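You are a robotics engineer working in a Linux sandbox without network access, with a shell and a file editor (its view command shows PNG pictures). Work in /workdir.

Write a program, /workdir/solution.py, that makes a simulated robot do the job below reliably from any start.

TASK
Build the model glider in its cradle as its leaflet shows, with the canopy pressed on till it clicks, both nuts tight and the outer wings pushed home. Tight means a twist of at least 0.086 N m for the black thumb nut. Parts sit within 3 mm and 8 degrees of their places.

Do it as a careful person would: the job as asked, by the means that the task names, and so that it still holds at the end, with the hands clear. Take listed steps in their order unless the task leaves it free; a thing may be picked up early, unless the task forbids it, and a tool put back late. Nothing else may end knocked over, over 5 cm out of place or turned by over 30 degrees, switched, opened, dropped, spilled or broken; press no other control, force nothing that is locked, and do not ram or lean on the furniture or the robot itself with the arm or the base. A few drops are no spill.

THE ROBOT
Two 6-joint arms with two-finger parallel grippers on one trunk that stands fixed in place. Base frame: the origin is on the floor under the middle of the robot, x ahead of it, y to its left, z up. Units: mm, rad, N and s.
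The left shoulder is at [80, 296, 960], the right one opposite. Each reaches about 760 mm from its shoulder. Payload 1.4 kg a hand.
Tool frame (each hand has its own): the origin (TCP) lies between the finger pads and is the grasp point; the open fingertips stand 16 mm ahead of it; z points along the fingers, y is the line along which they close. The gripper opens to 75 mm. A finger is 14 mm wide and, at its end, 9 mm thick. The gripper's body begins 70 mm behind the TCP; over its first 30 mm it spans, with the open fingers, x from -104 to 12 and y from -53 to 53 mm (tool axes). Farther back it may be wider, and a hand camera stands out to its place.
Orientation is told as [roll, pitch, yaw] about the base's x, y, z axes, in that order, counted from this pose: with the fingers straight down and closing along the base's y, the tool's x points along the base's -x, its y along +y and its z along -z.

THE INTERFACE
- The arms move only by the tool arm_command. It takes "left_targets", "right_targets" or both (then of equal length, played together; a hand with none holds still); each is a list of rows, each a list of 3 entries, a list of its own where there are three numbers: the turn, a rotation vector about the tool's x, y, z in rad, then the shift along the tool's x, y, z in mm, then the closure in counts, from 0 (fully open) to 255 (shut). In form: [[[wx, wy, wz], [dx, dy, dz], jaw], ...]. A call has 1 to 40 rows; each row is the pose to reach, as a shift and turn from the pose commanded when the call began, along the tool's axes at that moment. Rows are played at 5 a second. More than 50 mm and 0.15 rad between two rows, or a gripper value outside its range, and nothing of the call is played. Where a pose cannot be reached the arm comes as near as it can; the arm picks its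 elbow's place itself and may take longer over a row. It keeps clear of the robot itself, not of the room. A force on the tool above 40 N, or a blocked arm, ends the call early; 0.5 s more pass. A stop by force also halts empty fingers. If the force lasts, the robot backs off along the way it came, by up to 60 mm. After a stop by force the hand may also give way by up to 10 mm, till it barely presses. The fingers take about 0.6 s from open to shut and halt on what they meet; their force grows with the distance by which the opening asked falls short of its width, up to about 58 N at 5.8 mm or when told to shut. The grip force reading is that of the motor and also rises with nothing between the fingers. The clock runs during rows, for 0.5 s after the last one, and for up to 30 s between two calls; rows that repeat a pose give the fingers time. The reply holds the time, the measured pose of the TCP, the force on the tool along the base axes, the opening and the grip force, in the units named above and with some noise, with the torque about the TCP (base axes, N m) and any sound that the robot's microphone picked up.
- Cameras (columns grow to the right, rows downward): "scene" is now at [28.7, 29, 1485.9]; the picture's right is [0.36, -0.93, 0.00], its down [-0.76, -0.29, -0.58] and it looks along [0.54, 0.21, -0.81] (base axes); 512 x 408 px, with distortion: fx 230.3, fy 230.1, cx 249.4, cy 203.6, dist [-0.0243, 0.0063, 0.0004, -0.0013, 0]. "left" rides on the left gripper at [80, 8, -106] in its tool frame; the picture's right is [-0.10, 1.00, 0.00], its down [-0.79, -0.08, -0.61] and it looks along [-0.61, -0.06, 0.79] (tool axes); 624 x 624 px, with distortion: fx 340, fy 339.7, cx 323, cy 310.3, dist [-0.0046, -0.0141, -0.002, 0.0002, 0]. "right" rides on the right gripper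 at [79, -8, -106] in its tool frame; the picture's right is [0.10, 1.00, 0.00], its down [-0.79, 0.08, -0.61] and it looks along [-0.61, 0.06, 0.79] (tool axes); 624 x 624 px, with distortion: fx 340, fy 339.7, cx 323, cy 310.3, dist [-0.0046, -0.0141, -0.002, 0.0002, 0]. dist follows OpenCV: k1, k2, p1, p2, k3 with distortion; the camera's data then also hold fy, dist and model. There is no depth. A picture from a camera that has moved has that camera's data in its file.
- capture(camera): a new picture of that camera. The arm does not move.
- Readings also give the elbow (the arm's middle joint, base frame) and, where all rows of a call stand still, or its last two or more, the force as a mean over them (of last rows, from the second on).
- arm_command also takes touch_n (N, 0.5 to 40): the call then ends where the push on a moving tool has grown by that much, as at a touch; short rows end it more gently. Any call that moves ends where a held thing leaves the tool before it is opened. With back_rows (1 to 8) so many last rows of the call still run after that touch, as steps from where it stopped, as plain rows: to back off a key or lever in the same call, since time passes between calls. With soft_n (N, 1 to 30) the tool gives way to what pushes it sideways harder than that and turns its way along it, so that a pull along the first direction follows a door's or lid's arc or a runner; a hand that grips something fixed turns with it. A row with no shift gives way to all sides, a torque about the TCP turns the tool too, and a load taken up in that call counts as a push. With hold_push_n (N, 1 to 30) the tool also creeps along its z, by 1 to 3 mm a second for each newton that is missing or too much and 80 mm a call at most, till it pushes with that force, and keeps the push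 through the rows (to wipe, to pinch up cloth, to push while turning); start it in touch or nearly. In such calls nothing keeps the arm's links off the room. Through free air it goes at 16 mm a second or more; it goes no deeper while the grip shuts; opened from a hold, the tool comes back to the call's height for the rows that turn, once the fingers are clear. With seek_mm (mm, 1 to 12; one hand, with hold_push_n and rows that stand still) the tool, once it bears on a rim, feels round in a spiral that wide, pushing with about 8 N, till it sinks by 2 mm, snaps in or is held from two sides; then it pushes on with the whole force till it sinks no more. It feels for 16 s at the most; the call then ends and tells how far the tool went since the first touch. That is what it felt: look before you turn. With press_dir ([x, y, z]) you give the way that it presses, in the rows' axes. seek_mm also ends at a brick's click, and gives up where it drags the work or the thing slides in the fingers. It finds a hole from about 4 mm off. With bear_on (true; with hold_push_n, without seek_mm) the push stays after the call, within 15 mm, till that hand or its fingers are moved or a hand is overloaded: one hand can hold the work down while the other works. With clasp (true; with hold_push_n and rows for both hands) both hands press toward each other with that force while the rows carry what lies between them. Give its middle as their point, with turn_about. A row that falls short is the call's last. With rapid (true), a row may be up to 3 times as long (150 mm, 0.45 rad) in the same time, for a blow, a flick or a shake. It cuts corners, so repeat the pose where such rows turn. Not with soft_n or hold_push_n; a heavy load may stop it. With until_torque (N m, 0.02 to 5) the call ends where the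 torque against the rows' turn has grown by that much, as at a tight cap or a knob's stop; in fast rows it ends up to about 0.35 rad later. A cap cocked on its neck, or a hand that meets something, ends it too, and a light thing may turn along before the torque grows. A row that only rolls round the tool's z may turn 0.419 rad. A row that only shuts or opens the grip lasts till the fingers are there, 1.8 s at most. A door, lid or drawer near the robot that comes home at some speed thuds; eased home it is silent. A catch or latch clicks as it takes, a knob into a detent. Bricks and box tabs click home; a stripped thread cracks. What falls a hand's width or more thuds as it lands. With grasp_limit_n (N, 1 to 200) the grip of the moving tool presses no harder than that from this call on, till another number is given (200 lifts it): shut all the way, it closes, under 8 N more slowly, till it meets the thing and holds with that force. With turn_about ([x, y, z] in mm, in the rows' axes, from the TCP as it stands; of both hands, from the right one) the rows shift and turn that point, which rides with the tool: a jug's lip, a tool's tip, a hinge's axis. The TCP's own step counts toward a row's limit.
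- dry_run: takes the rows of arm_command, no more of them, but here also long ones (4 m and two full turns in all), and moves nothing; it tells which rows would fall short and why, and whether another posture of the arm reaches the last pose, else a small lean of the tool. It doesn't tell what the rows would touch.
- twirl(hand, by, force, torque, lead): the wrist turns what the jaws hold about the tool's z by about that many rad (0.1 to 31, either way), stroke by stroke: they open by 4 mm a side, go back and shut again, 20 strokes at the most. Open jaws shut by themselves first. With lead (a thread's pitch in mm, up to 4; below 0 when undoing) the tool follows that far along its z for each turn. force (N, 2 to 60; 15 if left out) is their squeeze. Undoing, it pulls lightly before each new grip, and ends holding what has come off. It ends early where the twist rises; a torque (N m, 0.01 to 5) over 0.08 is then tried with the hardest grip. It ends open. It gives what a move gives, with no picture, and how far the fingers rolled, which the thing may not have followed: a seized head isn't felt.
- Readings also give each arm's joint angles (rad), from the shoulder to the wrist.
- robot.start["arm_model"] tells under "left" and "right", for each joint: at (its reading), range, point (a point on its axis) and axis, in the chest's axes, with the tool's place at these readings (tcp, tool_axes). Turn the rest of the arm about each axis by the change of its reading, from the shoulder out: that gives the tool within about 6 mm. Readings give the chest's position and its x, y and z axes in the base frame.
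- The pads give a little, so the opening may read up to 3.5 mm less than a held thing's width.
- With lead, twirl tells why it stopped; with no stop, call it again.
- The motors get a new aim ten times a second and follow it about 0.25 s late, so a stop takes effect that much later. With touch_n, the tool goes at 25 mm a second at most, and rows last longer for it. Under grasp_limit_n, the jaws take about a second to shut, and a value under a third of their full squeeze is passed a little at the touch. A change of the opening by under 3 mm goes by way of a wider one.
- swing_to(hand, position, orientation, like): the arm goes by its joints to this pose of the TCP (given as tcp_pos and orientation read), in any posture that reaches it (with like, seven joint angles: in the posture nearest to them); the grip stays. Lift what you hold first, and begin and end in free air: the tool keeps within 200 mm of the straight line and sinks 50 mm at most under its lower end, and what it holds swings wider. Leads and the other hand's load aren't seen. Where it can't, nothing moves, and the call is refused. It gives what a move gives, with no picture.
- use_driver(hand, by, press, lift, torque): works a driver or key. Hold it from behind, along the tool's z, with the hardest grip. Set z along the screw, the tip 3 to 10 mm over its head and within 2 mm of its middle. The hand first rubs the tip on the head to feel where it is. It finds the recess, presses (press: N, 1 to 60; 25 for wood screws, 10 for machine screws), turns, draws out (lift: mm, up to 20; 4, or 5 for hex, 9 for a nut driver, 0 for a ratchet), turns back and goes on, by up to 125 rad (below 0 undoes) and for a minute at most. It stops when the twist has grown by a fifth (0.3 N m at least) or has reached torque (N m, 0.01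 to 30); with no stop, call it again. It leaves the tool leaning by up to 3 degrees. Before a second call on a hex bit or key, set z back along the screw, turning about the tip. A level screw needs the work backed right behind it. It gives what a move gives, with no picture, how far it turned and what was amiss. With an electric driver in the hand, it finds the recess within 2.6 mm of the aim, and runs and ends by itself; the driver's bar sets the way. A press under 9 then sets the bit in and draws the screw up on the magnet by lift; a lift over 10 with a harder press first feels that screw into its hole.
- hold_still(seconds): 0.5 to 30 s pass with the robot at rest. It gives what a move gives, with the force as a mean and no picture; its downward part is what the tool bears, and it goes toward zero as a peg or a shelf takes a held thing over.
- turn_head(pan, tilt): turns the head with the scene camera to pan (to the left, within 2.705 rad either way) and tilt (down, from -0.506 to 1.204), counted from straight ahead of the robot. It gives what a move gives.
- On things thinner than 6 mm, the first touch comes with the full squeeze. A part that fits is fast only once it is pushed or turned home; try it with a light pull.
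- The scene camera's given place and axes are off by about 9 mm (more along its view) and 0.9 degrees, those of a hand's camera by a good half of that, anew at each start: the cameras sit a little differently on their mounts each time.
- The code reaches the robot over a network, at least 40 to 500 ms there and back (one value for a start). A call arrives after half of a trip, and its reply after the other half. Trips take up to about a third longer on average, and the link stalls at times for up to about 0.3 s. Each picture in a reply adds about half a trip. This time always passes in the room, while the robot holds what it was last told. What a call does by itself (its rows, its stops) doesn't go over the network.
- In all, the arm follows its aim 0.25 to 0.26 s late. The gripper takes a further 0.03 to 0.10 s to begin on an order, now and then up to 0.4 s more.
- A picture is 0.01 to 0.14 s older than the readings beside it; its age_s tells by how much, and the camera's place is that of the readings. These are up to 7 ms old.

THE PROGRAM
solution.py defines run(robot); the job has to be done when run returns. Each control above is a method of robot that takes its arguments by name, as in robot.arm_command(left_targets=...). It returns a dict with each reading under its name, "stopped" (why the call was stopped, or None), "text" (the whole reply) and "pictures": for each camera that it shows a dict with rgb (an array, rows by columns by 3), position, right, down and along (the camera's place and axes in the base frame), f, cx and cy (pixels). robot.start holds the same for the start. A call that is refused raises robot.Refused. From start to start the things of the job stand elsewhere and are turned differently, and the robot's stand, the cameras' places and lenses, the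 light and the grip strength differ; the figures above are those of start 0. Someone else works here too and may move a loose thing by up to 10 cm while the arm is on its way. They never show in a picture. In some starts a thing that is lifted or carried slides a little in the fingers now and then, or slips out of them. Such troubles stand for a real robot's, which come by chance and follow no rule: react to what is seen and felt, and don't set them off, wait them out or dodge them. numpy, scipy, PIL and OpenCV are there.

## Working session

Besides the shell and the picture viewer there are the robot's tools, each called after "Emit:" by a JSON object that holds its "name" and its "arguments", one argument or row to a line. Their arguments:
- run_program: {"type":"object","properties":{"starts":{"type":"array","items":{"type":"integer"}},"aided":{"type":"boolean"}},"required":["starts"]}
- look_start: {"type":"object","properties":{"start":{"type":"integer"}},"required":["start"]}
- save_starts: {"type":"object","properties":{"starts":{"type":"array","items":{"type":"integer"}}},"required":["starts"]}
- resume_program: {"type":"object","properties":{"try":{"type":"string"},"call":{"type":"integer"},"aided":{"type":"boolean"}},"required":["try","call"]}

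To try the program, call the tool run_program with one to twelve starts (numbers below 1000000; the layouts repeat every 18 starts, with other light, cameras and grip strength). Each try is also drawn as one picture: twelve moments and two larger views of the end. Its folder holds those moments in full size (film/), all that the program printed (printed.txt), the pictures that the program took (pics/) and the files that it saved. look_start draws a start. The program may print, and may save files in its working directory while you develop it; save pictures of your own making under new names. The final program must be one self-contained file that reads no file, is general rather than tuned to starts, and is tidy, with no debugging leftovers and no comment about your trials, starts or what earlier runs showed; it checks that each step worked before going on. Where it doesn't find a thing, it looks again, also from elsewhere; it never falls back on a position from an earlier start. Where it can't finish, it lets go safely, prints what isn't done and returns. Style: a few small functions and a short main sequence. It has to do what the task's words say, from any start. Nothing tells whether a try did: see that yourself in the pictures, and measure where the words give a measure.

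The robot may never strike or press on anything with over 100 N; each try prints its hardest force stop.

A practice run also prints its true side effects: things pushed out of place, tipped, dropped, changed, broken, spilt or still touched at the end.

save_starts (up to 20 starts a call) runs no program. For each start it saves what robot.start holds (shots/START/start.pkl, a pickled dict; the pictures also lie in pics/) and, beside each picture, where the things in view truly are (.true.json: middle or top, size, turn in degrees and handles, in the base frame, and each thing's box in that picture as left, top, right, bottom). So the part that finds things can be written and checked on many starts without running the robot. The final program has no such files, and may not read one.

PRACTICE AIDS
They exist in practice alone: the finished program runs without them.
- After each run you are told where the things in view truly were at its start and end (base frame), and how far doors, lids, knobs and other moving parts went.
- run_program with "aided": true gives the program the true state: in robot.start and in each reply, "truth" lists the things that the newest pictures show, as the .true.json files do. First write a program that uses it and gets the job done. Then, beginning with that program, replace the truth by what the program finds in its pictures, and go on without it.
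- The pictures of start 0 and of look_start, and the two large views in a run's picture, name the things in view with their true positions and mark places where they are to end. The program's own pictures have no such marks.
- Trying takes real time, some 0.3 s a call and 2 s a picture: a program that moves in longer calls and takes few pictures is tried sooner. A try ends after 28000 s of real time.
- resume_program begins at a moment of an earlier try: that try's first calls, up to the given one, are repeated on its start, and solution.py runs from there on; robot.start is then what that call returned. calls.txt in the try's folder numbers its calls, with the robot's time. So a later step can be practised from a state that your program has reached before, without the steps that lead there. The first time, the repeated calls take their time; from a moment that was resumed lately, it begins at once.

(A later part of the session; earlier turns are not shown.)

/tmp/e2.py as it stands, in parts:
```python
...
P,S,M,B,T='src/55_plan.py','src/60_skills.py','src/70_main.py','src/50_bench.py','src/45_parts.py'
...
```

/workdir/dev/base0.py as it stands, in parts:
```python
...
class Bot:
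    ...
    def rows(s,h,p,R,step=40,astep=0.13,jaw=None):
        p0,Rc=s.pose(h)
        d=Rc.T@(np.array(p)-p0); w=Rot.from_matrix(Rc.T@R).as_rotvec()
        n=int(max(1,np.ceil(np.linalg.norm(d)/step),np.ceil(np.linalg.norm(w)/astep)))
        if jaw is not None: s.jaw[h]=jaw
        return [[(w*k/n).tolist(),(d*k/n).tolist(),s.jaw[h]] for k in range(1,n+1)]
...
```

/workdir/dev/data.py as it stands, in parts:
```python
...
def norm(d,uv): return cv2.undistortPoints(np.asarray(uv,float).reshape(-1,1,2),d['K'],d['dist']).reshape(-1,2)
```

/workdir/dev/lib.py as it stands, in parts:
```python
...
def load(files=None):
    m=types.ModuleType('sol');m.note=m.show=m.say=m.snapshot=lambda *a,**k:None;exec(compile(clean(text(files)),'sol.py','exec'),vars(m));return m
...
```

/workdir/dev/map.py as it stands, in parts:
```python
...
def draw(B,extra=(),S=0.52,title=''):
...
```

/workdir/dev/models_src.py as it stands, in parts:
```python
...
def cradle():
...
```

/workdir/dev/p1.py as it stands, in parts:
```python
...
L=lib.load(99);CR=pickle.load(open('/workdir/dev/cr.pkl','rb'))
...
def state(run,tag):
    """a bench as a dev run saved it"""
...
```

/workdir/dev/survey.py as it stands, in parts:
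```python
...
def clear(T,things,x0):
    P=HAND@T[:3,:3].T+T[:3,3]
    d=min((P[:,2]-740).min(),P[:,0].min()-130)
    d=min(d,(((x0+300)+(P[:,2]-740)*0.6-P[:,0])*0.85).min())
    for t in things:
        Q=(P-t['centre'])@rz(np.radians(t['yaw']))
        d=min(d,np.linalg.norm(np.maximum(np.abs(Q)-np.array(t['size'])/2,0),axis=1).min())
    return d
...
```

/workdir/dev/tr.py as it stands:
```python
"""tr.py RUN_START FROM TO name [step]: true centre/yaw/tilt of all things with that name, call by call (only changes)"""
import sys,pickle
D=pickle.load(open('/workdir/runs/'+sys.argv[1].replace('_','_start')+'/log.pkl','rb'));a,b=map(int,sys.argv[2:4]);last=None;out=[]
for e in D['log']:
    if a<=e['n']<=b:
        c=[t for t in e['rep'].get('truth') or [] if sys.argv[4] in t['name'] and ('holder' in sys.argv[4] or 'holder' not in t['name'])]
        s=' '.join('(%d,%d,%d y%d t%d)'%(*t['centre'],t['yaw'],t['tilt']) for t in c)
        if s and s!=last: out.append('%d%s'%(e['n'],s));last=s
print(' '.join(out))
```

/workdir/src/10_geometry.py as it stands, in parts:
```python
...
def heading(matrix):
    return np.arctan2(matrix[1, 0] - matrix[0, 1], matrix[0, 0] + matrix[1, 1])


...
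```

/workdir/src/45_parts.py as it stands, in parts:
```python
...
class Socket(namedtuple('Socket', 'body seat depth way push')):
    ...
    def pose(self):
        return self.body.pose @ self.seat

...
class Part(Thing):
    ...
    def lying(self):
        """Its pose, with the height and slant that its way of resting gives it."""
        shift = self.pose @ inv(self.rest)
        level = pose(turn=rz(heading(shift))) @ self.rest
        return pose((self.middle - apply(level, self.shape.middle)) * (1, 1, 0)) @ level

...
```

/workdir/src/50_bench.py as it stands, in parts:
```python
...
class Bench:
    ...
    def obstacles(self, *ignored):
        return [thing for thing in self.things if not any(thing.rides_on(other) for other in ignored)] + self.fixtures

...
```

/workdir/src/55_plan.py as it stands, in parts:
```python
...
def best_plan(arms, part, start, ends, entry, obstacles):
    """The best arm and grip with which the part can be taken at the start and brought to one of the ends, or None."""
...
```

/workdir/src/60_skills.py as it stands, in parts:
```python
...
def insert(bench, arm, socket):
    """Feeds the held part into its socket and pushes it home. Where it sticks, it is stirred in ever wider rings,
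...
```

View /tmp/m1.png

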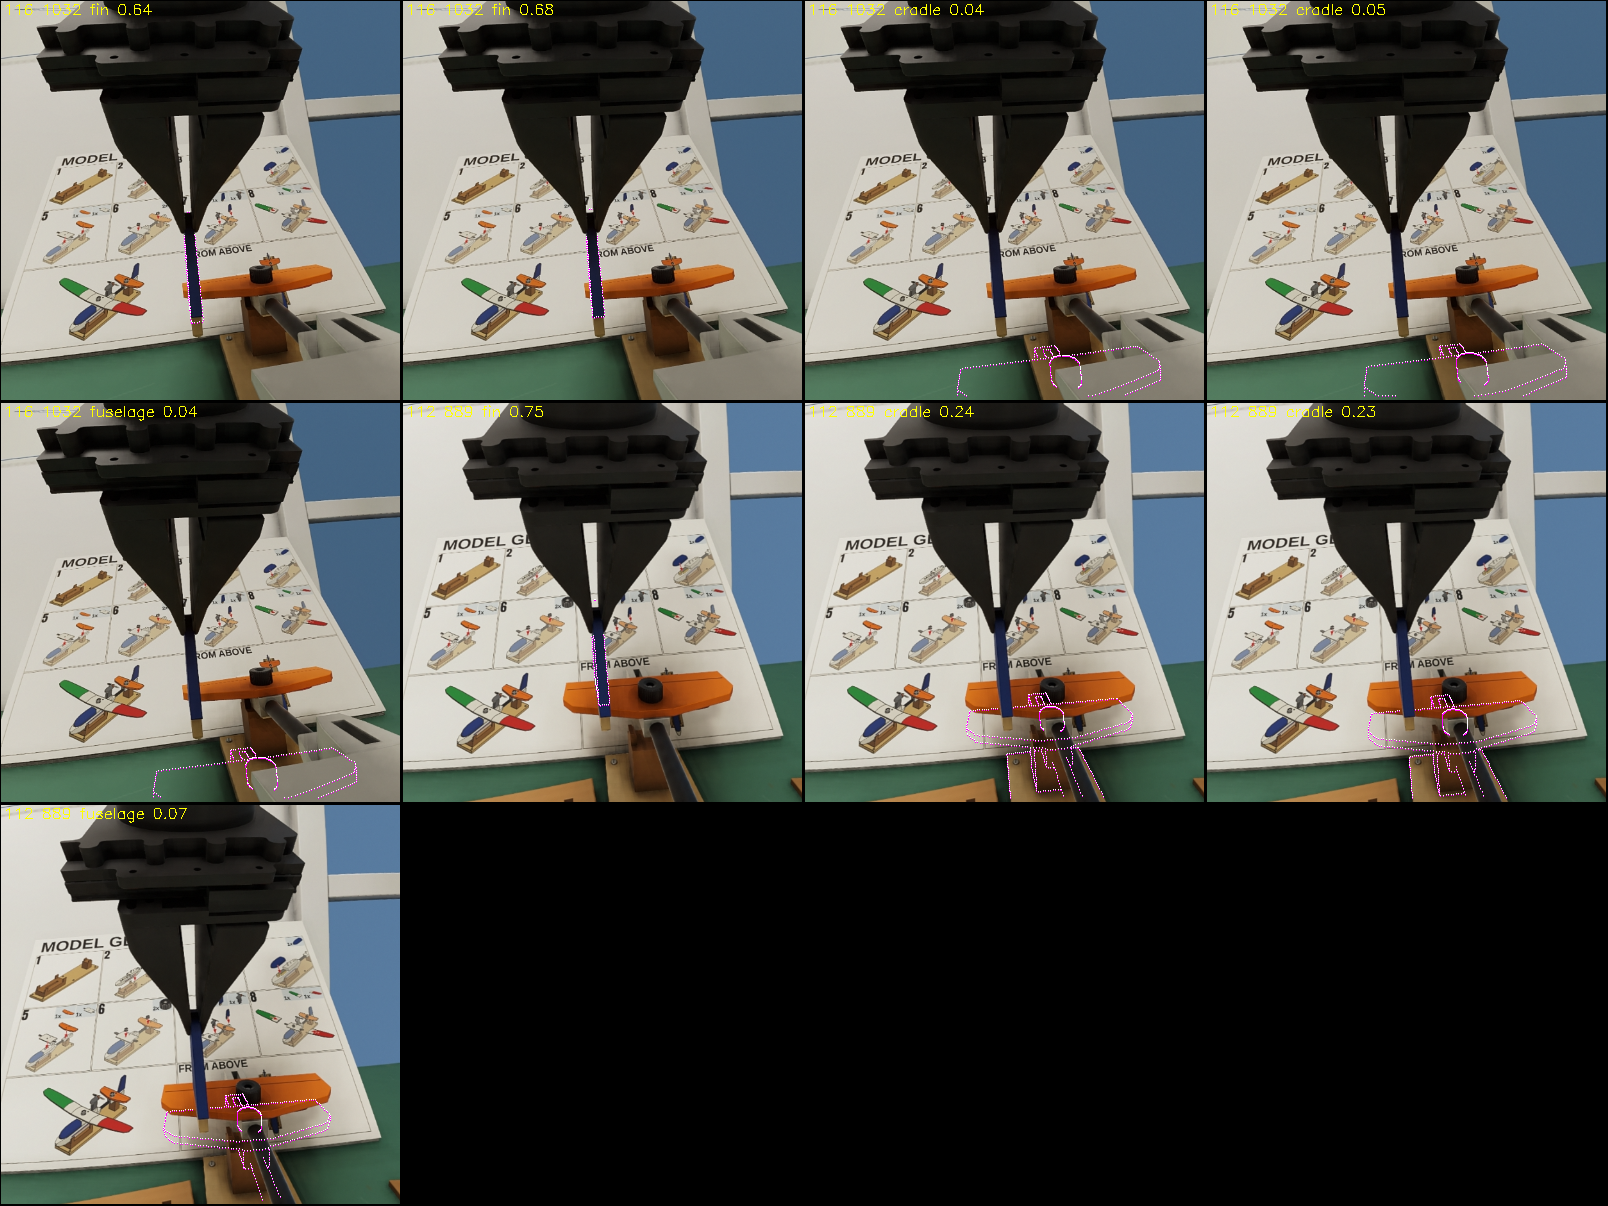

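```bash
cd /workdir && sed -n '/^10\(2[7-9]\|3[0-6]\) /p' runs/028_start116/notes.txt | grep -v FIT | cut -c1-190; python3 - <<'E'
import pickle
D=pickle.load(open('/workdir/runs/028_start116/log.pkl','rb'))
for e in D['log']:
    if 1026<=e['n']<=1036 and 'left_tcp_pos' in e['rep']: print(e['n'],e['name'],e['rep']['left_joint angles'],e['rep']['left_tcp_pos'],e['rep']['left_orientation'],e['rep']['left_wrist_force'],len(e['kw'].get('left_targets',[])))
for f in D['fits']:
    if f['at']==1032: print(f['name'],f['joints'].round(3),f['camera'][:3,3].round(),f['camera'][:3,2].round(2));break
print([ (e['n'],e['pics']) for e in D['log'] if e['n']==1032])
E
```

```text
1027 PECK fin [-0.3 0.9 0.0] st 8 left 14.2  !!
1028 stir l z875.3 err [3.0 -0.5 8.8] rot [-0.1 -0.4 0.5] lag [-2.3 0.5 -8.0] F [3 -2 1] T [-0.01 0.03 0.06] dj [1 -2 25 -10 -11 -6] w4.7
1029 lift l z869.7 err [-1.7 0.9 -13.7] rot [0.6 1.1 -0.1] lag [1.2 -1.3 9.1] F [2 -0 0] T [0.00 0.02 0.00] dj [1 -10 -10 7 -11 -5] w4.7
1030 outlook (-70, 35, 25) -0.43
1032 TROUBLE fin the fuselage does not show in its place !!
1033 lift l z922.4 err [-3.1 -1.3 2.9] rot [0.4 0.3 0.0] lag [1.4 -1.9 -0.2] F [1 -0 -1] T [-0.01 0.04 0.00] dj [1 3 -1 -9 -11 -5] w4.7
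1034 lift l z937.1 err [-0.8 0.8 -4.4] rot [0.5 0.4 0.2] lag [1.4 -1.3 7.9] F [3 -2 -1] T [0.03 0.01 0.00] dj [3 -10 -8 4 -14 -3] w4.7
1034 outlook (-70, 35, 25) -0.69
1026 arm_command [0.487, 1.229, 0.0, 0.641, 0.335, 1.995, 0.267] [688.5, 31.9, 862.8] [0.042, -1.0, -0.024] [-0.7, -0.2, 1.0] 21
1028 arm_command [0.489, 1.276, 0.0, 0.536, 0.396, 2.002, 0.271] [692.3, 31.0, 865.9] [0.045, -1.0, -0.021] [2.8, -1.6, 0.8] 18
1029 arm_command [0.489, 1.299, 0.0, 0.496, 0.435, 2.002, 0.271] [690.4, 32.0, 860.4] [0.063, -0.981, -0.037] [1.5, -0.3, 0.1] 2
1030 arm_command [0.489, 1.246, 0.0, 0.494, 0.431, 2.007, 0.272] [694.8, 29.2, 897.9] [0.014, -1.033, 0.009] [-0.2, 0.3, -1.9] 1
1031 arm_command [0.487, 0.77, 0.0, 1.386, 0.021, 2.004, 0.265] [623.0, 69.1, 898.9] [0.03, -1.028, -0.009] [1.9, -2.0, -0.9] 3
1033 arm_command [0.492, 0.747, 0.0, 1.372, 0.058, 2.011, 0.265] [620.6, 67.5, 911.6] [0.038, -1.028, -0.016] [1.4, -0.2, -0.7] 2
1034 arm_command [0.487, 0.735, 0.0, 1.33, 0.115, 2.009, 0.264] [623.0, 69.5, 926.3] [0.039, -1.026, -0.014] [2.7, -1.6, -0.7] 4
1035 arm_command [0.379, 0.098, 0.0, 2.621, -0.527, 1.939, 0.23] [418.0, 212.1, 853.5] [0.035, -0.997, 0.022] [2.0, -1.3, -0.5] 8
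fin [-0.487  0.766  1.387  0.016  0.433  0.266] [494.  75. 895.] [ 0.98 -0.04  0.17]
[(1032, {'left': {'position': array([491.5,  74.7, 887.9]), 'right': array([0.0342, 0.9949, 0.095 ]), 'down': array([-0.1233, -0.0901,  0.9883]), 'along': array([ 0.9918, -0.0454,  0.1196]), 'f': 340.0, 'cx': 323.0, 'cy': 310.3, 'fy': 339.7, 'dist': array([-0.0046, -0.0141, -0.002 ,  0.0002,  0.    ]), 'model': 'radial', 'age_s': 0.039, 'call': 1032}})]
```

```bash
cd /workdir && python3 dev/tr.py 028_116 1024 1042 fin; python3 - <<'E'
import pickle
D=pickle.load(open('/workdir/runs/028_start116/log.pkl','rb'))
for e in D['log']:
    if 1030<=e['n']<=1034: print(e['n'],e['name'],e['rep'].get('time'),[(t['name'],t['centre']) for t in e['rep'].get('truth') or []][:6], e['rep']['text'][-100:].replace('\n','|') if e['name']=='capture' else '')
print([e['kw'] for e in D['log'] if e['n']==1031])
E
```

```text
1024(692,31,840 y-89 t0) 1026(691,31,839 y-89 t0) 1028(694,30,844 y-89 t0) 1029(689,32,836 y-89 t2) 1030(695,30,874 y-88 t2) 1031(591,87,836 y-89 t4) 1033(627,66,890 y-88 t1) 1034(628,65,905 y-89 t1) 1035(424,209,834 y-87 t0) 1037(497,177,828 y-87 t0) 1038(497,178,803 y-87 t0) 1039(498,178,800 y-86 t0) 1041(498,179,795 y-86 t0)
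1030 arm_command 1844.9 [('white fuselage', [519.0, 30.0, 797.0]), ('yellow flight battery', [427.0, 30.0, 798.0]), ('white wing centre', [491.0, 29.0, 821.0]), ('orange tailplane', [643.0, 30.0, 805.0]), ('grey motor pod', [639.0, 360.0, 769.0]), ('blue fin', [695.0, 30.0, 874.0])] 
1031 arm_command 1846.2 [('white fuselage', [519.0, 30.0, 797.0]), ('yellow flight battery', [427.0, 30.0, 798.0]), ('white wing centre', [491.0, 29.0, 821.0]), ('orange tailplane', [643.0, 30.0, 805.0]), ('grey motor pod', [639.0, 360.0, 769.0]), ('blue fin', [591.0, 87.0, 836.0])] 
1032 capture None [('white fuselage', [519.0, 30.0, 797.0]), ('yellow flight battery', [427.0, 30.0, 798.0]), ('white wing centre', [491.0, 29.0, 821.0]), ('orange tailplane', [643.0, 30.0, 805.0]), ('grey motor pod', [639.0, 360.0, 769.0]), ('blue fin', [591.0, 87.0, 836.0])] taken
1033 arm_command 1848.2 [('white fuselage', [519.0, 30.0, 797.0]), ('yellow flight battery', [427.0, 30.0, 798.0]), ('white wing centre', [491.0, 29.0, 821.0]), ('orange tailplane', [643.0, 30.0, 805.0]), ('grey motor pod', [639.0, 360.0, 769.0]), ('blue fin', [627.0, 66.0, 890.0])] 
1034 arm_command 1849.6 [('white fuselage', [519.0, 30.0, 797.0]), ('yellow flight battery', [427.0, 30.0, 798.0]), ('white wing centre', [491.0, 29.0, 821.0]), ('orange tailplane', [643.0, 30.0, 805.0]), ('grey motor pod', [639.0, 360.0, 769.0]), ('blue fin', [628.0, 65.0, 905.0])] 
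[{'left_targets': [[[-0.00039898427908697723, 0.008470163922074567, 0.007939603342404445], [7.952290800737387, 7.838079355105322, -13.955783258473048], 255], [[-0.0007768270773578201, 0.016938730173426522, 0.015882801717991755], [22.880525267641588, 20.836029045908276, -34.480934138030534], 255], [[-0.0011336290139670837, 0.025405746390935298, 0.02382944792683848], [44.605271093989074, 38.727632773236394, -61.024889404339774], 255]], 'rapid': False}]
```

```bash
cd /workdir && cat > /tmp/hid.py <<'E'
import sys,pickle,glob,numpy as np
from scipy.spatial.transform import Rotation
DOWN=np.diag([-1.,1,-1]);rows=[]
for d in sorted(glob.glob('/workdir/runs/02[5-8]_start*')):
    try: D=pickle.load(open(d+'/log.pkl','rb'))
    except Exception: continue
    for h in('left','right'):
        prev=None;hold=[]
        def done():
            if len(hold)>4:
                m=np.median([x[3] for x in hold],0)
                for n,e0,e1,p,R,nr in hold: rows.append((np.linalg.norm(p-m),d[-12:],n,h,e0,e1,(R@(p-m)).round(),nr))
            hold.clear()
        for e in D['log']:
            r=e['rep']
            if h+'_targets' not in e['kw']: continue
            el=r[h+'_joint angles'][3]
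            R=Rotation.from_euler('xyz',r[h+'_orientation']).as_matrix()@DOWN
            t=[t for t in r.get('truth') or [] if t['name']=='blue fin']
            if e['kw'][h+'_targets'][-1][2]==255 and 3<r[h+'_width']<7:
                if t: hold.append((e['n'],prev,el,R.T@(np.array(t[0]['centre'])-r[h+'_tcp_pos']),R,len(e['kw'][h+'_targets'])))
            else: done()
            prev=el
        done()
print(len(rows))
for r in sorted(rows,key=lambda r:-r[0])[:22]: print('%.0f'%r[0],*r[1:])
for lo,hi in((0,.55),(.55,.6),(.6,.65),(.65,.7),(.7,.8),(.8,1),(1,3)):
    v=[r[0] for r in rows if lo<r[4]<=hi];print(lo,hi,len(v),np.percentile(v,[50,90,100]).round(1) if v else '')
E
python3 /tmp/hid.py
```

```text
935
74 028_start116 1102 left 0.433 1.386 [-49.  25. -49.] 4
60 028_start116 1031 left 0.494 1.386 [-37.  20. -42.] 3
48 028_start116 1074 left 1.396 0.555 [ 15. -10.  44.] 7
42 028_start116 1147 left 1.396 0.564 [ 15. -11.  38.] 7
37 028_start116 1008 left 1.386 0.567 [12. -8. 34.] 7
28 028_start116 1104 left 1.386 1.372 [-13.   5. -23.] 2
12 /025_start76 779 left 1.412 0.557 [ -5.   5. -10.] 7
11 028_start119 672 left 1.758 0.885 [ 1. 11.  0.] 9
11 028_start119 675 left 0.833 0.7 [-2. 10. -2.] 4
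10 028_start119 674 left 0.885 0.833 [-0. 10. -0.] 2
9 028_start116 1101 left 0.431 0.433 [-8.  2. -3.] 2
8 028_start121 696 left 0.976 0.536 [-4.  1. -8.] 2
7 028_start119 67 left 1.101 1.045 [ 0.  7. -0.] 5
7 028_start110 1062 right 0.703 1.698 [-2.  6.  1.] 10
7 028_start116 1029 left 0.536 0.496 [-5.  2. -4.] 2
7 028_start116 1030 left 0.496 0.494 [-5.  3. -3.] 1
6 028_start119 65 left 1.11 1.11 [1. 6. 1.] 1
6 028_start116 1098 left 0.6 0.51 [-5.  1. -3.] 21
6 028_start110 1064 right 1.698 1.688 [-2.  6.  1.] 2
6 028_start110 1065 right 1.688 1.648 [-1.  6. -0.] 5
6 028_start116 1141 left 2.325 2.32 [ 4. -1.  4.] 1
6 028_start119 66 left 1.11 1.101 [1. 6. 0.] 2
0 0.55 9 [ 6.6 62.4 73.7]
0.55 0.6 18 [3.2 4.  6.4]
0.6 0.65 25 [1.3 4.3 4.5]
0.65 0.7 20 [1.4 3.7 4.3]
0.7 0.8 44 [1.1 2.  6.8]
0.8 1 178 [ 1.   2.8 10.5]
1 3 641 [ 1.2  3.1 48. ]
```

```bash
cd /workdir && sed -n '/^3\(3[6-9]\|4[0-9]\|5[0-9]\|6[0-5]\) /p' runs/028_start125/notes.txt | sed 's/ T \[.*dj[^]]*\]//' | grep -v "FIT \(cradle\|fusel\)" | cut -c1-170 | head -30; python3 dev/tr.py 028_125 336 365 nut | cut -c1-600
```

```text
338 FIT wing nut q0.94 at [475.1 67.4 739.7] [0.0 0.0 -31.7] moved [-0.8 -1.1 -0.3] [0.0 -0.0 -0.6]
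340 poise l z774.6 err [-1.4 -0.2 -1.3] rot [-0.2 0.3 0.3] lag [-0.5 1.2 -3.5] F [-1 0 0] w29.8
341 FIT wing nut q0.81 at [474.8 66.8 739.9] [0.0 -0.0 -31.8] moved [-0.3 -0.6 -0.1] [0.0 -0.0 -0.1]
343 poise l z757.2 err [-0.5 -0.4 -0.9] rot [-0.0 0.1 -0.0] lag [-1.2 1.3 -3.5] F [0 1 0] w25.5
344 shut 17.8 l z756.5 err [-0.6 -0.2 -1.5] rot [-0.2 -0.1 0.1] lag [-1.1 1.1 -2.8] F [-1 0 -0] w16.7
345 lift l z761.7 err [-1.4 0.6 -2.8] rot [0.2 0.3 -0.1] lag [2.0 -0.5 5.0] F [-0 1 -1] w16.7
346 lift l z786.9 err [-0.5 1.4 0.3] rot [0.3 0.5 -0.0] lag [2.1 -1.7 4.2] F [1 -1 -2] w16.7
347 FIT wing nut q0.94 at [473.5 67.7 769.9] [0.2 0.8 -31.8] moved [0.3 0.1 -0.4] [0.2 0.2 0.0]
347 outlook (0, 0, 25) -0.91
348   >> arm_command stopped in row 8 (left hand): the held thing left the tool; the commanded pose is now the measured one | stopped in row 8 (left hand): the held thing
348 TROUBLE wing nut the left arm was stopped: stopped in row 8 (left hand): the held thing left the tool; the commanded pose is now the measured one !!
349 open l z946.7  lag [1.3 -0.2 3.1] F [-0 0 -1] w25.0
350 lift l z955.4 err [0.4 1.5 0.7] rot [-0.1 -0.2 0.2] lag [-0.2 -0.9 1.2] F [-1 0 -0] w25.0
351 lift l z981.0 err [-0.1 1.6 4.3] rot [-0.4 -0.6 0.2] lag [-0.7 -2.2 -6.3] F [-2 2 -2] w25.0
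353 FIT wing nut q0.04 at [467.4 -67.9 829.5] [0.4 0.3 0.2] moved [0.1 -0.3 5.7] [0.1 0.0 0.0]
353 SEATED? wing nut 0.00 [0.0 0.0 -0.0 0.0 0.0 0.0] !!
355 FIT wing nut q0.06 at [465.7 -67.4 828.4] [0.3 0.6 -0.1] moved [0.3 -0.1 4.2] [0.0 0.0 -0.0]
355 SEATED? wing nut 0.00 [0.0 0.0 0.0 0.0 0.0 0.0] !!
357 FIT wing nut q0.06 at [467.2 -67.0 828.3] [0.3 0.6 0.1] moved [0.1 0.1 1.7] [0.0 -0.0 -0.0]
357 SEATED? wing nut 0.00 [-0.0 0.0 0.0 0.0 0.0 0.0] !!
359 FIT wing nut q0.00 at [467.2 -66.8 824.8] [-0.8 0.4 -0.3] moved [-0.0 0.0 0.0] [0.0 0.0 0.0]
359 SEATED? wing nut 0.00 [-0.0 0.0 0.0 0.0 0.0 0.0] !!
359 FIT wing nut q0.07 at [472.4 -65.8 832.3] [-0.7 0.3 -0.3] moved [5.2 1.0 2.0] [0.1 -0.1 -0.0]
365 FIT wing nut q1.28 at [513.3 58.7 739.9] [-0.0 -0.0 -39.6] moved [0.0 0.0 0.0] [0.0 0.0 0.0]
365 SURVEY  !!
365 STOPOVER pod left 1.6 [440.8 208.7 740.0 0.0 0.0 0.8] !!
336(397,270,745 y169 t0) (491,65,745 y-117 t0) 344(397,270,745 y169 t0) (491,65,746 y-116 t0) 345(397,270,745 y169 t0) (489,66,750 y-116 t0) 346(397,270,745 y169 t0) (490,66,775 y-116 t0) 348(397,270,745 y169 t0) (528,54,745 y-86 t0)
```

```bash
cd /workdir && sed -n '/^\(61[2-9]\|620\|71[2-9]\|72[01]\|74[4-9]\|75[01]\) /p' runs/028_start116/notes.txt | sed 's/ T \[[^]]*\]//' | grep -v "FIT" | cut -c1-170; python3 - <<'E'
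import pickle
D=pickle.load(open('/workdir/runs/028_start116/log.pkl','rb'))
for e in D['log']:
    if (612<=e['n']<=620 or 717<=e['n']<=721) and 'left_tcp_pos' in e['rep']: print(e['n'],e['rep']['left_joint angles'],e['rep']['left_tcp_pos'],e['rep']['left_width'],e['rep']['left_wrist_force'],len(e['kw'].get('left_targets',[])))
E
python3 dev/tr.py 028_116 610 622 fuselage; python3 dev/tr.py 028_116 610 622 tailplane
```

```text
612 poise l z823.0 err [0.2 -0.3 -0.6] rot [0.1 0.0 0.1] lag [-0.0 0.1 -4.7] F [1 -1 1] dj [1 12 -5 -1 -6 -5] w27.8
612 stroke left 8 [-8.2 5.6 16.2 0.6 1.9 -0.4] slack 4.9 !!
615 shut l z823.4 err [-0.7 -1.0 -0.7] rot [-0.0 -0.1 -0.2] lag [1.3 0.2 0.1] F [-1 0 -1] dj [1 3 -2 -5 0 1] w16.7
616 turned 0.11 0 l z824.2 err [1.1 -0.9 0.1] rot [-0.0 -0.3 0.2] lag [-1.2 0.9 -2.1] F [-7 0 -0] dj [2 4 -2 7 -5 -5] w16.7
620 TROUBLE tail nut the left hand has caught on something !!
712 turned 0.11 0 l z822.5 err [-0.7 0.9 -1.8] rot [0.4 0.3 0.3] lag [0.7 -1.0 -0.3] F [-1 0 0] dj [0 6 -6 -6 -7 0] w16.1
716 shut l z824.1 err [-0.3 0.0 -0.2] rot [0.1 0.0 0.5] lag [-0.2 -1.5 -2.9] F [-1 0 0] dj [-2 9 -9 5 -3 -2] w16.5
717 turned 0.11 0 l z824.0 err [-0.3 0.7 -0.2] rot [0.4 0.2 0.2] lag [0.3 -0.8 0.2] F [3 -1 -0] dj [1 3 -2 -7 -8 2] w16.4
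721 TROUBLE tail nut the left hand has caught on something !!
746 shut l z823.7 err [-0.9 -1.4 -0.8] rot [-0.2 0.3 0.1] lag [0.6 -0.4 -0.7] F [-1 0 0] dj [-2 4 -2 -3 4 -6] w16.1
747 turned 0.11 0 l z824.4 err [0.7 -0.6 -0.0] rot [0.1 -0.1 0.3] lag [-0.8 0.6 0.0] F [-7 -0 0] dj [2 3 -7 11 -7 -6] w16.1
751 TROUBLE tail nut the left hand has caught on something !!
612 [0.382, 0.979, 0.0, 1.433, -0.335, 1.379, -0.089] [638.1, 37.4, 811.3] 27.8 [0.6, -1.0, 0.9] 3
613 [0.38, 0.977, 0.0, 1.436, -0.33, 1.377, -0.089] [636.8, 38.6, 809.6] 27.8 [0.7, 0.3, 0.6] 2
614 [0.38, 0.976, 0.0, 1.436, -0.34, 1.377, -0.089] [638.0, 37.9, 812.1] 27.8 [1.0, -0.4, -0.1] 1
615 [0.382, 0.977, 0.0, 1.436, -0.34, 1.374, -0.089] [637.3, 36.7, 811.7] 16.7 [-1.1, 0.1, -0.6] 1
616 [0.239, 1.283, 0.0, 0.728, 0.382, 0.667, -0.646] [643.9, 39.6, 816.2] 16.7 [-7.1, 0.0, -0.3] 8
617 [0.239, 1.281, 0.0, 0.73, 0.382, 0.667, -0.646] [643.9, 39.4, 816.6] 27.7 [-1.2, -0.1, 0.8] 1
618 [0.372, 0.967, 0.0, 1.445, -0.3, 1.337, -0.098] [630.2, 41.1, 807.2] 27.9 [-10.4, 5.6, 7.1] 9
619 [0.375, 0.965, 0.0, 1.443, -0.291, 1.353, -0.096] [630.1, 40.7, 807.7] 27.9 [-6.2, 4.7, 5.3] 2
620 [0.377, 0.965, 0.0, 1.442, -0.284, 1.358, -0.096] [630.0, 40.4, 807.6] 27.9 [-10.0, 6.7, 6.4] 2
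717 [0.241, 1.283, 0.0, 0.723, 0.401, 0.665, -0.654] [641.9, 39.0, 816.1] 16.4 [2.7, -1.0, -0.4] 8
718 [0.241, 1.276, 0.0, 0.747, 0.375, 0.661, -0.651] [641.4, 39.0, 815.3] 27.2 [1.4, -1.6, -0.2] 1
719 [0.375, 0.97, 0.0, 1.443, -0.305, 1.339, -0.098] [630.7, 38.4, 807.4] 27.8 [-9.3, 4.9, 7.3] 9
720 [0.38, 0.969, 0.0, 1.442, -0.304, 1.351, -0.094] [630.6, 37.5, 808.2] 27.6 [-7.9, 4.0, 5.3] 2
721 [0.387, 0.97, 0.0, 1.436, -0.302, 1.363, -0.089] [630.5, 34.4, 809.1] 27.2 [-3.5, 1.4, -0.3] 2
610(519,30,797 y-90 t0) 615(519,30,798 y-90 t1) 616(519,30,798 y-90 t0) 617(519,30,797 y-90 t0) 618(519,30,798 y-90 t0) 621(519,30,797 y-90 t0)
610(643,30,805 y-90 t0) 615(643,29,805 y-90 t1) 616(644,30,805 y-90 t0) 618(644,29,806 y-87 t7) 620(644,29,806 y-86 t7) 621(644,29,805 y-89 t0)
```

```bash
cd /workdir
cat dev/p1.py dev/map.py | head -70; cat > /tmp/t1.py <<'E'
import sys; sys.path.insert(0,'/workdir/dev')
from p1 import *
from map import draw
B=state('028_125','wing_centre')
n=B.parts['wing nut'];n.place=pose((513.3,58.7,740))
print({k:(p.pose[:3,3].round(),round(heading(p.pose),2)) for k,p in B.parts.items() if p.parent is None}, B.cradle.pose[:3,3])
draw(B)
E
OMP_NUM_THREADS=1 python3 /tmp/t1.py
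```

```text
import sys,time,pickle; sys.path.insert(0,'/workdir/dev')
import lib,truth,numpy as np,types
L=lib.load(99);CR=pickle.load(open('/workdir/dev/cr.pkl','rb'))
MAP={'fuselage':'fuselage','battery':'battery','weight':'weight','canopy':'canopy','tailplane':'tailplane','wing centre':'centre','wing nut':'nut','tail nut':'nut2','fin':'fin','pod':'pod','green wing':'green','red wing':'red'}
def bench(s):
    B=L.Bench(types.SimpleNamespace(start=pickle.load(open(f'/workdir/shots/{s}/start.pkl','rb'))));T=truth.layout(s)
    c=CR[s][:2,3];B.cradle.place=B.cradle.anchor=L.pose([round((c[0]-6)/50)*50+4,round((c[1]+65)/50)*50-65,740]);B.fixtures=L.fixtures(B.cradle)
    for k,v in MAP.items():
        p=B.parts[k];p.place=T[v].copy();p.place[2,3]=p.rest[2,3]
        if p.holder: p.holder.place=p.place
    B.stand_place=B.parts['fin'].holder.pose
    return B
def desc(P,part):
    if not P: return 'NONE'
    T=P.goal@P.grip.tool;G=P.grip.tool;lean=np.arcsin(abs(G[2,1]))
    return '%s%.1f t%.0f'%(P.arm.name[0],P.cost,np.degrees(np.arcsin(-G[2,0]/np.cos(lean))))+(' @%.0f l%.0f'%(L.apply(G,[0,0,11])[1],np.degrees(lean))+' y%.0f'%np.degrees(L.heading(P.goal)) if part.name in('tailplane','wing centre') else '')
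if __name__=='__main__':
  for s in eval(sys.argv[1]):
    B=bench(s);o=[];t0=time.time()
    for k,p in B.parts.items():
        P=L.plan_stopover(B,p,False)
        if P: o.append('*%s>(%d,%d,%d) %s'%(k[:6],*P.goal[:2,3],np.degrees(L.heading(P.goal)),desc(P,p)));p.place=P.goal
    t1=time.time()
    for k,p in B.parts.items():
        P=L.best_plan(B.arms,p,p.pose,p.goal@p.seatings,p.entry,B.obstacles(p))
        if not P or P.cost>3.2 or k in('tailplane','wing centre'): o.append(k[:6]+':'+desc(P,p))
        if k=='tailplane' and P and P.goal[2,3]>p.goal[2,3]+1:
            p.put(P.goal,p.body);a,t=L.plan_twist(B,p);o[-1]+=' tw%s t%.0f y%.0f'%(a.name[0],np.degrees(np.arcsin(-t[2,0])),np.degrees(L.heading(t[:3,:3]@L.DOWN)))
        p.put(p.goal,p.body)
    print(s,'%.0f+%.0fs'%(t1-t0,time.time()-t1),' | '.join(o),flush=True)
def state(run,tag):
    """a bench as a dev run saved it"""
    st=pickle.load(open('/workdir/runs/%s/state_%s.pkl'%(run.replace('_','_start'),tag),'rb'));B=bench(0)
    every={t.name:t for t in [B.cradle,*B.arms,*B.parts.values(),*[p.holder for p in B.parts.values() if p.holder]]}
    for a in B.arms: vars(a).update(st['arms'][a.name])
    for p in B.parts.values(): p.forget()
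    for n,(place,parent) in st['things'].items(): every[n].place=every[n].anchor=place;every[n].parent=every.get(parent)
    B.fixtures=L.fixtures(B.cradle);return B
"""map.py layouts: plan views"""
import sys; sys.path.insert(0,'/workdir/dev')
from p1 import *
import cv2
def draw(B,extra=(),S=0.52,title=''):
    im=np.full((int(620*S),int(1000*S),3),255,'u1')
    P=lambda p:np.c_[(500-p[:,1])*S,(780-p[:,0])*S].round().astype('i4')
    for v in range(200,800,100): cv2.line(im,(0,int((780-v)*S)),(999,int((780-v)*S)),(225,225,225))
    for v in range(-400,500,100): cv2.line(im,(int((500-v)*S),0),(int((500-v)*S),999),(225,225,225))
    for t in sorted(list(B.things)+list(extra),key=lambda t:'holder' not in t.name and t.name!='cradle'):
        for c,pts in t.shape.solids:
            h=cv2.convexHull(P(L.apply(t.pose,pts)));col=L.COLOURS[c][0][::-1] if c else (150,170,190)
            cv2.fillConvexPoly(im,h,col);cv2.polylines(im,[h],True,(0,0,0))
    cv2.putText(im,title,(4,16),0,.6,(0,0,255));return im
if __name__=='__main__':
    ims=[draw(bench(s),title=str(s)) for s in eval(sys.argv[1])]
    cv2.imwrite('/tmp/m1.png',np.vstack([np.hstack(ims[k:k+3]) for k in range(0,len(ims),3)]))Traceback (most recent call last):
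  File "/tmp/t1.py", line 5, in <module>
    n=B.parts['wing nut'];n.place=pose((513.3,58.7,740))
                                  ^^^^
NameError: name 'pose' is not defined
```

```bash
cd /workdir && cat > /tmp/t1.py <<'E'
import sys; sys.path.insert(0,'/workdir/dev')
from p1 import *
from map import draw
import cv2
ims=[]
B=state('028_125','wing_centre')
n=B.parts['wing nut'];n.place=L.pose((513.3,58.7,740))
print({k:(p.pose[:3,3].round(),round(L.heading(p.pose),2)) for k,p in B.parts.items() if p.parent is None}, B.cradle.pose[:3,3])
ims.append(draw(B,S=0.75))
print(L.best_plan(B.arms,n,n.lying,n.lying[None],L.LIFT,B.obstacles(n)))
B=state('028_119','tail_nut');ims.append(draw(B,S=0.75))
cv2.imwrite('/tmp/m1.png',np.hstack(ims))
E
OMP_NUM_THREADS=1 python3 /tmp/t1.py
```

```text
{'wing nut': (array([513.,  59., 740.]), np.float64(0.0)), 'tail nut': (array([383., 273., 740.]), np.float64(-0.78)), 'fin': (array([548.,  28., 759.]), np.float64(0.07)), 'pod': (array([566., 260., 740.]), np.float64(-1.33)), 'green wing': (array([357., -14., 758.]), np.float64(0.01)), 'red wing': (array([ 365., -147.,  758.]), np.float64(-0.03))} [443.31065165 -67.37887531 740.32111134]
None
```

View /tmp/m1.png

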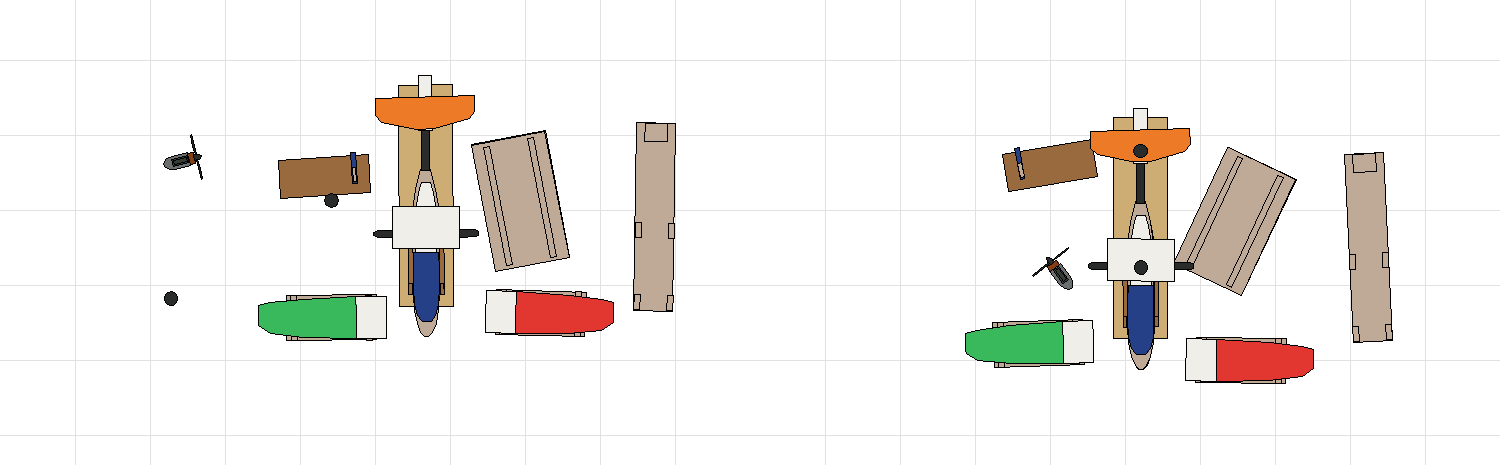

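```bash
cd /workdir && sed -n '/^94[1-9] /p' runs/028_start112/notes.txt | cut -c1-150; python3 dev/tr.py 028_112 940 950 fin;  python3 dev/tr.py 028_112 100 950 "fin's holder"; sed -n '/^78[0-3] /p' runs/028_start119/notes.txt | cut -c1-150; python3 dev/tr.py 028_119 775 785 fin; python3 dev/fits.py -380 028_112:941-950:fin 028_119:781-783:fin
```

```text
941 FIT fin q0.75 at [577.8 195.0 762.0] [-0.0 -0.1 6.8] moved [4.8 0.9 2.1] [-0.0 -0.1 -0.4]
941 PLAN fin left 2.0 [1 -0 38 0 -40 0]  !!
943 FIT fin q0.71 at [577.3 195.1 763.2] [-0.0 -0.5 6.6] moved [-0.7 0.0 3.3] [0.0 -0.5 -0.1]
945 poise l z818.7 err [1.1 -0.7 -0.6] rot [-0.0 0.0 0.1] lag [-2.7 1.2 -4.6] F [0 -0 0] T [-0.03 0.03 0.02] dj [1 3 12 -8 -1 -2] w17.9
946 FIT fin q0.30 at [576.3 193.6 760.2] [-0.6 0.0 4.8] moved [-0.7 -1.5 0.2] [-0.6 -0.0 -1.8]
946 FIT fin q1.03 at [582.2 192.8 753.3] [-23.2 -3.3 -176.4] moved [0.0 0.0 0.0] [0.0 0.0 0.0]
946 TROUBLE fin the fin lies elsewhere !!
947 open l z817.0  lag [-1.8 0.8 -2.9] F [-1 0 -0] T [-0.01 0.00 0.01] dj [1 1 8 -4 -1 -2] w28.5
948 lift l z820.6 err [-1.4 0.2 -4.5] rot [0.1 0.6 0.0] lag [0.9 0.2 6.1] F [-1 0 -2] T [-0.04 -0.06 -0.02] dj [1 -13 2 1 -1 -3] w28.5
949 lift l z846.9 err [1.2 -0.8 -0.1] rot [0.0 0.3 -0.1] lag [-0.1 1.0 5.4] F [-1 0 -1] T [-0.05 -0.01 0.01] dj [1 -16 10 -6 2 -2] w28.5
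940(579,174,782 y-81 t0)

781 FIT fin q0.51 at [580.0 130.3 764.1] [0.1 0.2 6.9] moved [3.9 0.3 4.1] [0.1 0.2 -0.8]
781 STOPOVER fin left 1.2 [531.3 58.7 760.0 0.0 0.0 0.2] !!
783 FIT fin q0.15 at [575.4 126.8 759.4] [0.0 0.0 6.4] moved [-4.7 -3.6 -0.6] [0.0 0.0 -0.4]
783 FIT fin q1.07 at [625.1 120.4 765.1] [-3.7 -5.0 -179.1] moved [0.0 0.0 0.0] [0.0 0.0 0.0]
783 TROUBLE fin the fin lies elsewhere !!
783 STOPOVER pod left 1.6 [433.2 199.2 740.0 0.0 0.0 0.0] !!
775(591,129,783 y-82 t1) 776(592,129,783 y-82 t1) 777(592,129,782 y-82 t0)
```

View /tmp/m1.png

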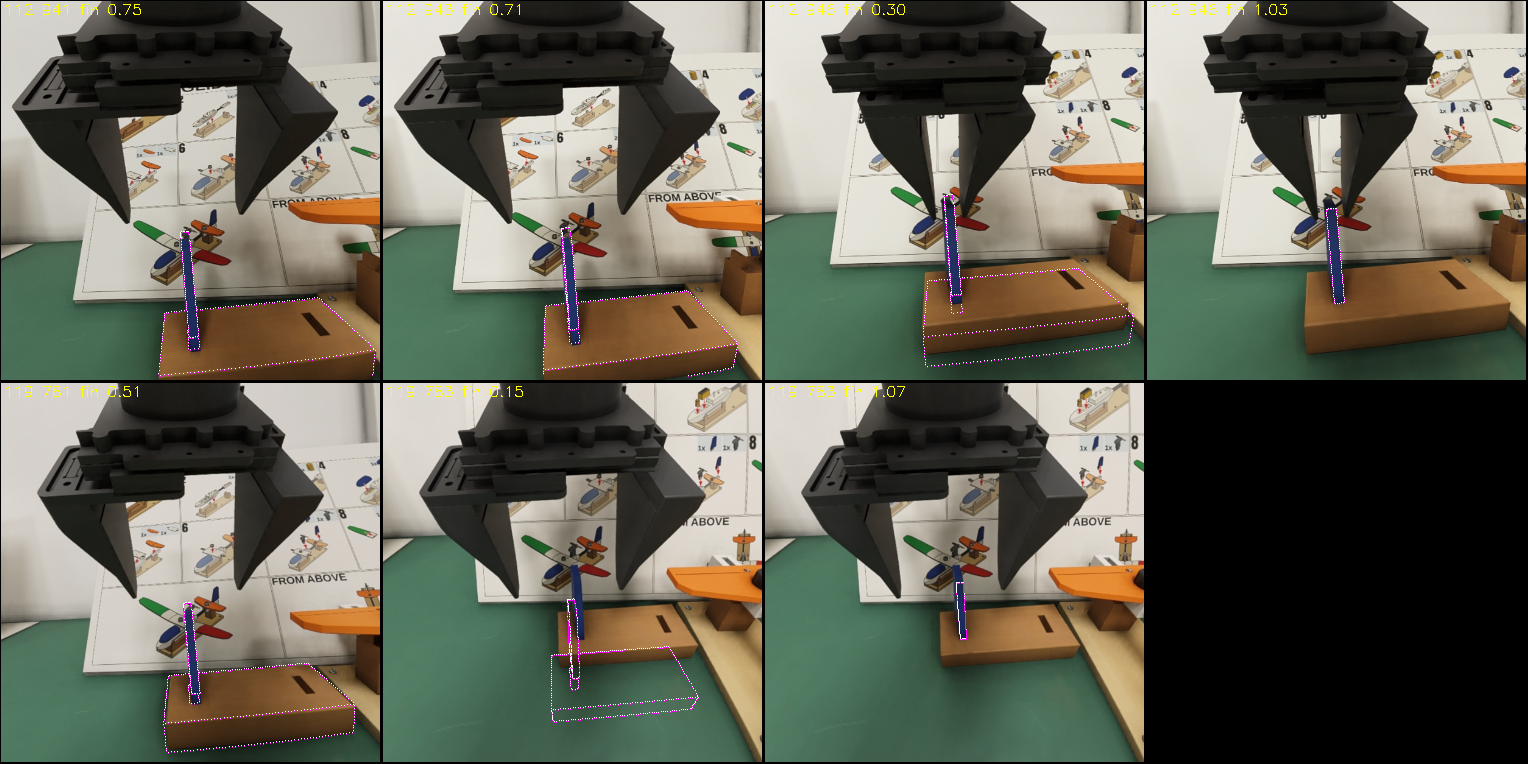

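```bash
cd /workdir && python3 - <<'E'
import pickle
for s,a,b in((119,777,785),(112,940,947)):
  D=pickle.load(open('/workdir/runs/028_start%d/log.pkl'%s,'rb'))
  for e in D['log']:
    if a<=e['n']<=b:
        if 'left_tcp_pos' in e['rep']: print(e['n'],e['rep']['time'],e['rep']['left_joint angles'],e['rep']['left_tcp_pos'],e['rep']['left_wrist_force'],len(e['kw'].get('left_targets',[])))
        else: print(e['n'],e['pics']['left']['position'],e['pics']['left']['along'],e['pics']['left']['age_s'])
E
```

```text
777 1654.3 [0.447, 0.7, 0.0, 1.695, -0.094, 2.028, 0.419] [577.0, 116.4, 838.6] [-1.3, 0.2, 0.8] 1
778 1655.5 [0.447, 0.693, 0.0, 1.681, -0.059, 2.028, 0.417] [576.0, 116.6, 842.2] [0.4, 0.2, -0.9] 2
779 1657.2 [0.445, 0.644, 0.0, 1.649, 0.017, 2.026, 0.419] [577.0, 116.3, 868.9] [0.6, -0.6, -1.6] 5
780 1658.6 [0.445, 0.639, 0.0, 1.653, 0.009, 2.025, 0.419] [577.6, 116.0, 871.3] [-1.1, 0.6, -0.9] 1
781 [445.3 101.7 871.9] [0.9947 0.1016 0.0151] 0.024
782 1662.2 [0.349, 1.0, 0.0, 0.826, 0.86, 1.756, 0.44] [594.7, 117.9, 865.1] [-0.8, 0.5, -0.7] 4
783 [472.1 112.8 923. ] [ 0.9073  0.0359 -0.4189] 0.034
784 1669.3 [0.527, 0.595, 0.0, 1.522, 0.883, 1.684, 1.178] [417.7, 67.1, 859.2] [2.5, -1.5, -0.1] 5
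785 [334.5  19.7 951.7] [ 0.6584  0.3407 -0.6712] 0.045
940 1722.3 [0.328, 0.616, 0.0, 1.712, 0.009, 1.92, 0.339] [578.3, 168.9, 857.5] [0.5, -0.1, -1.3] 1
941 [446.  157.8 867. ] [ 0.9945  0.0912 -0.0509] 0.036
942 1723.7 [0.297, 0.653, 0.0, 1.581, 0.195, 1.824, 0.323] [579.5, 170.3, 858.5] [-3.4, 0.0, 0.3] 2
943 [448.6 165.3 882.7] [ 0.9858  0.0431 -0.1623] 0.046
944 1725.2 [0.297, 0.654, 0.0, 1.58, 0.195, 1.822, 0.325] [579.9, 170.3, 858.0] [0.6, -0.7, 0.4] 1
945 1726.5 [0.298, 0.695, 0.0, 1.646, 0.075, 1.824, 0.319] [578.6, 170.3, 828.9] [0.4, -0.3, 0.4] 4
946 [447.5 166.  851.5] [ 0.9879  0.0401 -0.1498] 0.035
947 1735.0 [0.297, 0.698, 0.0, 1.649, 0.073, 1.824, 0.321] [577.7, 170.7, 827.2] [-0.7, 0.1, -0.4] 1
```

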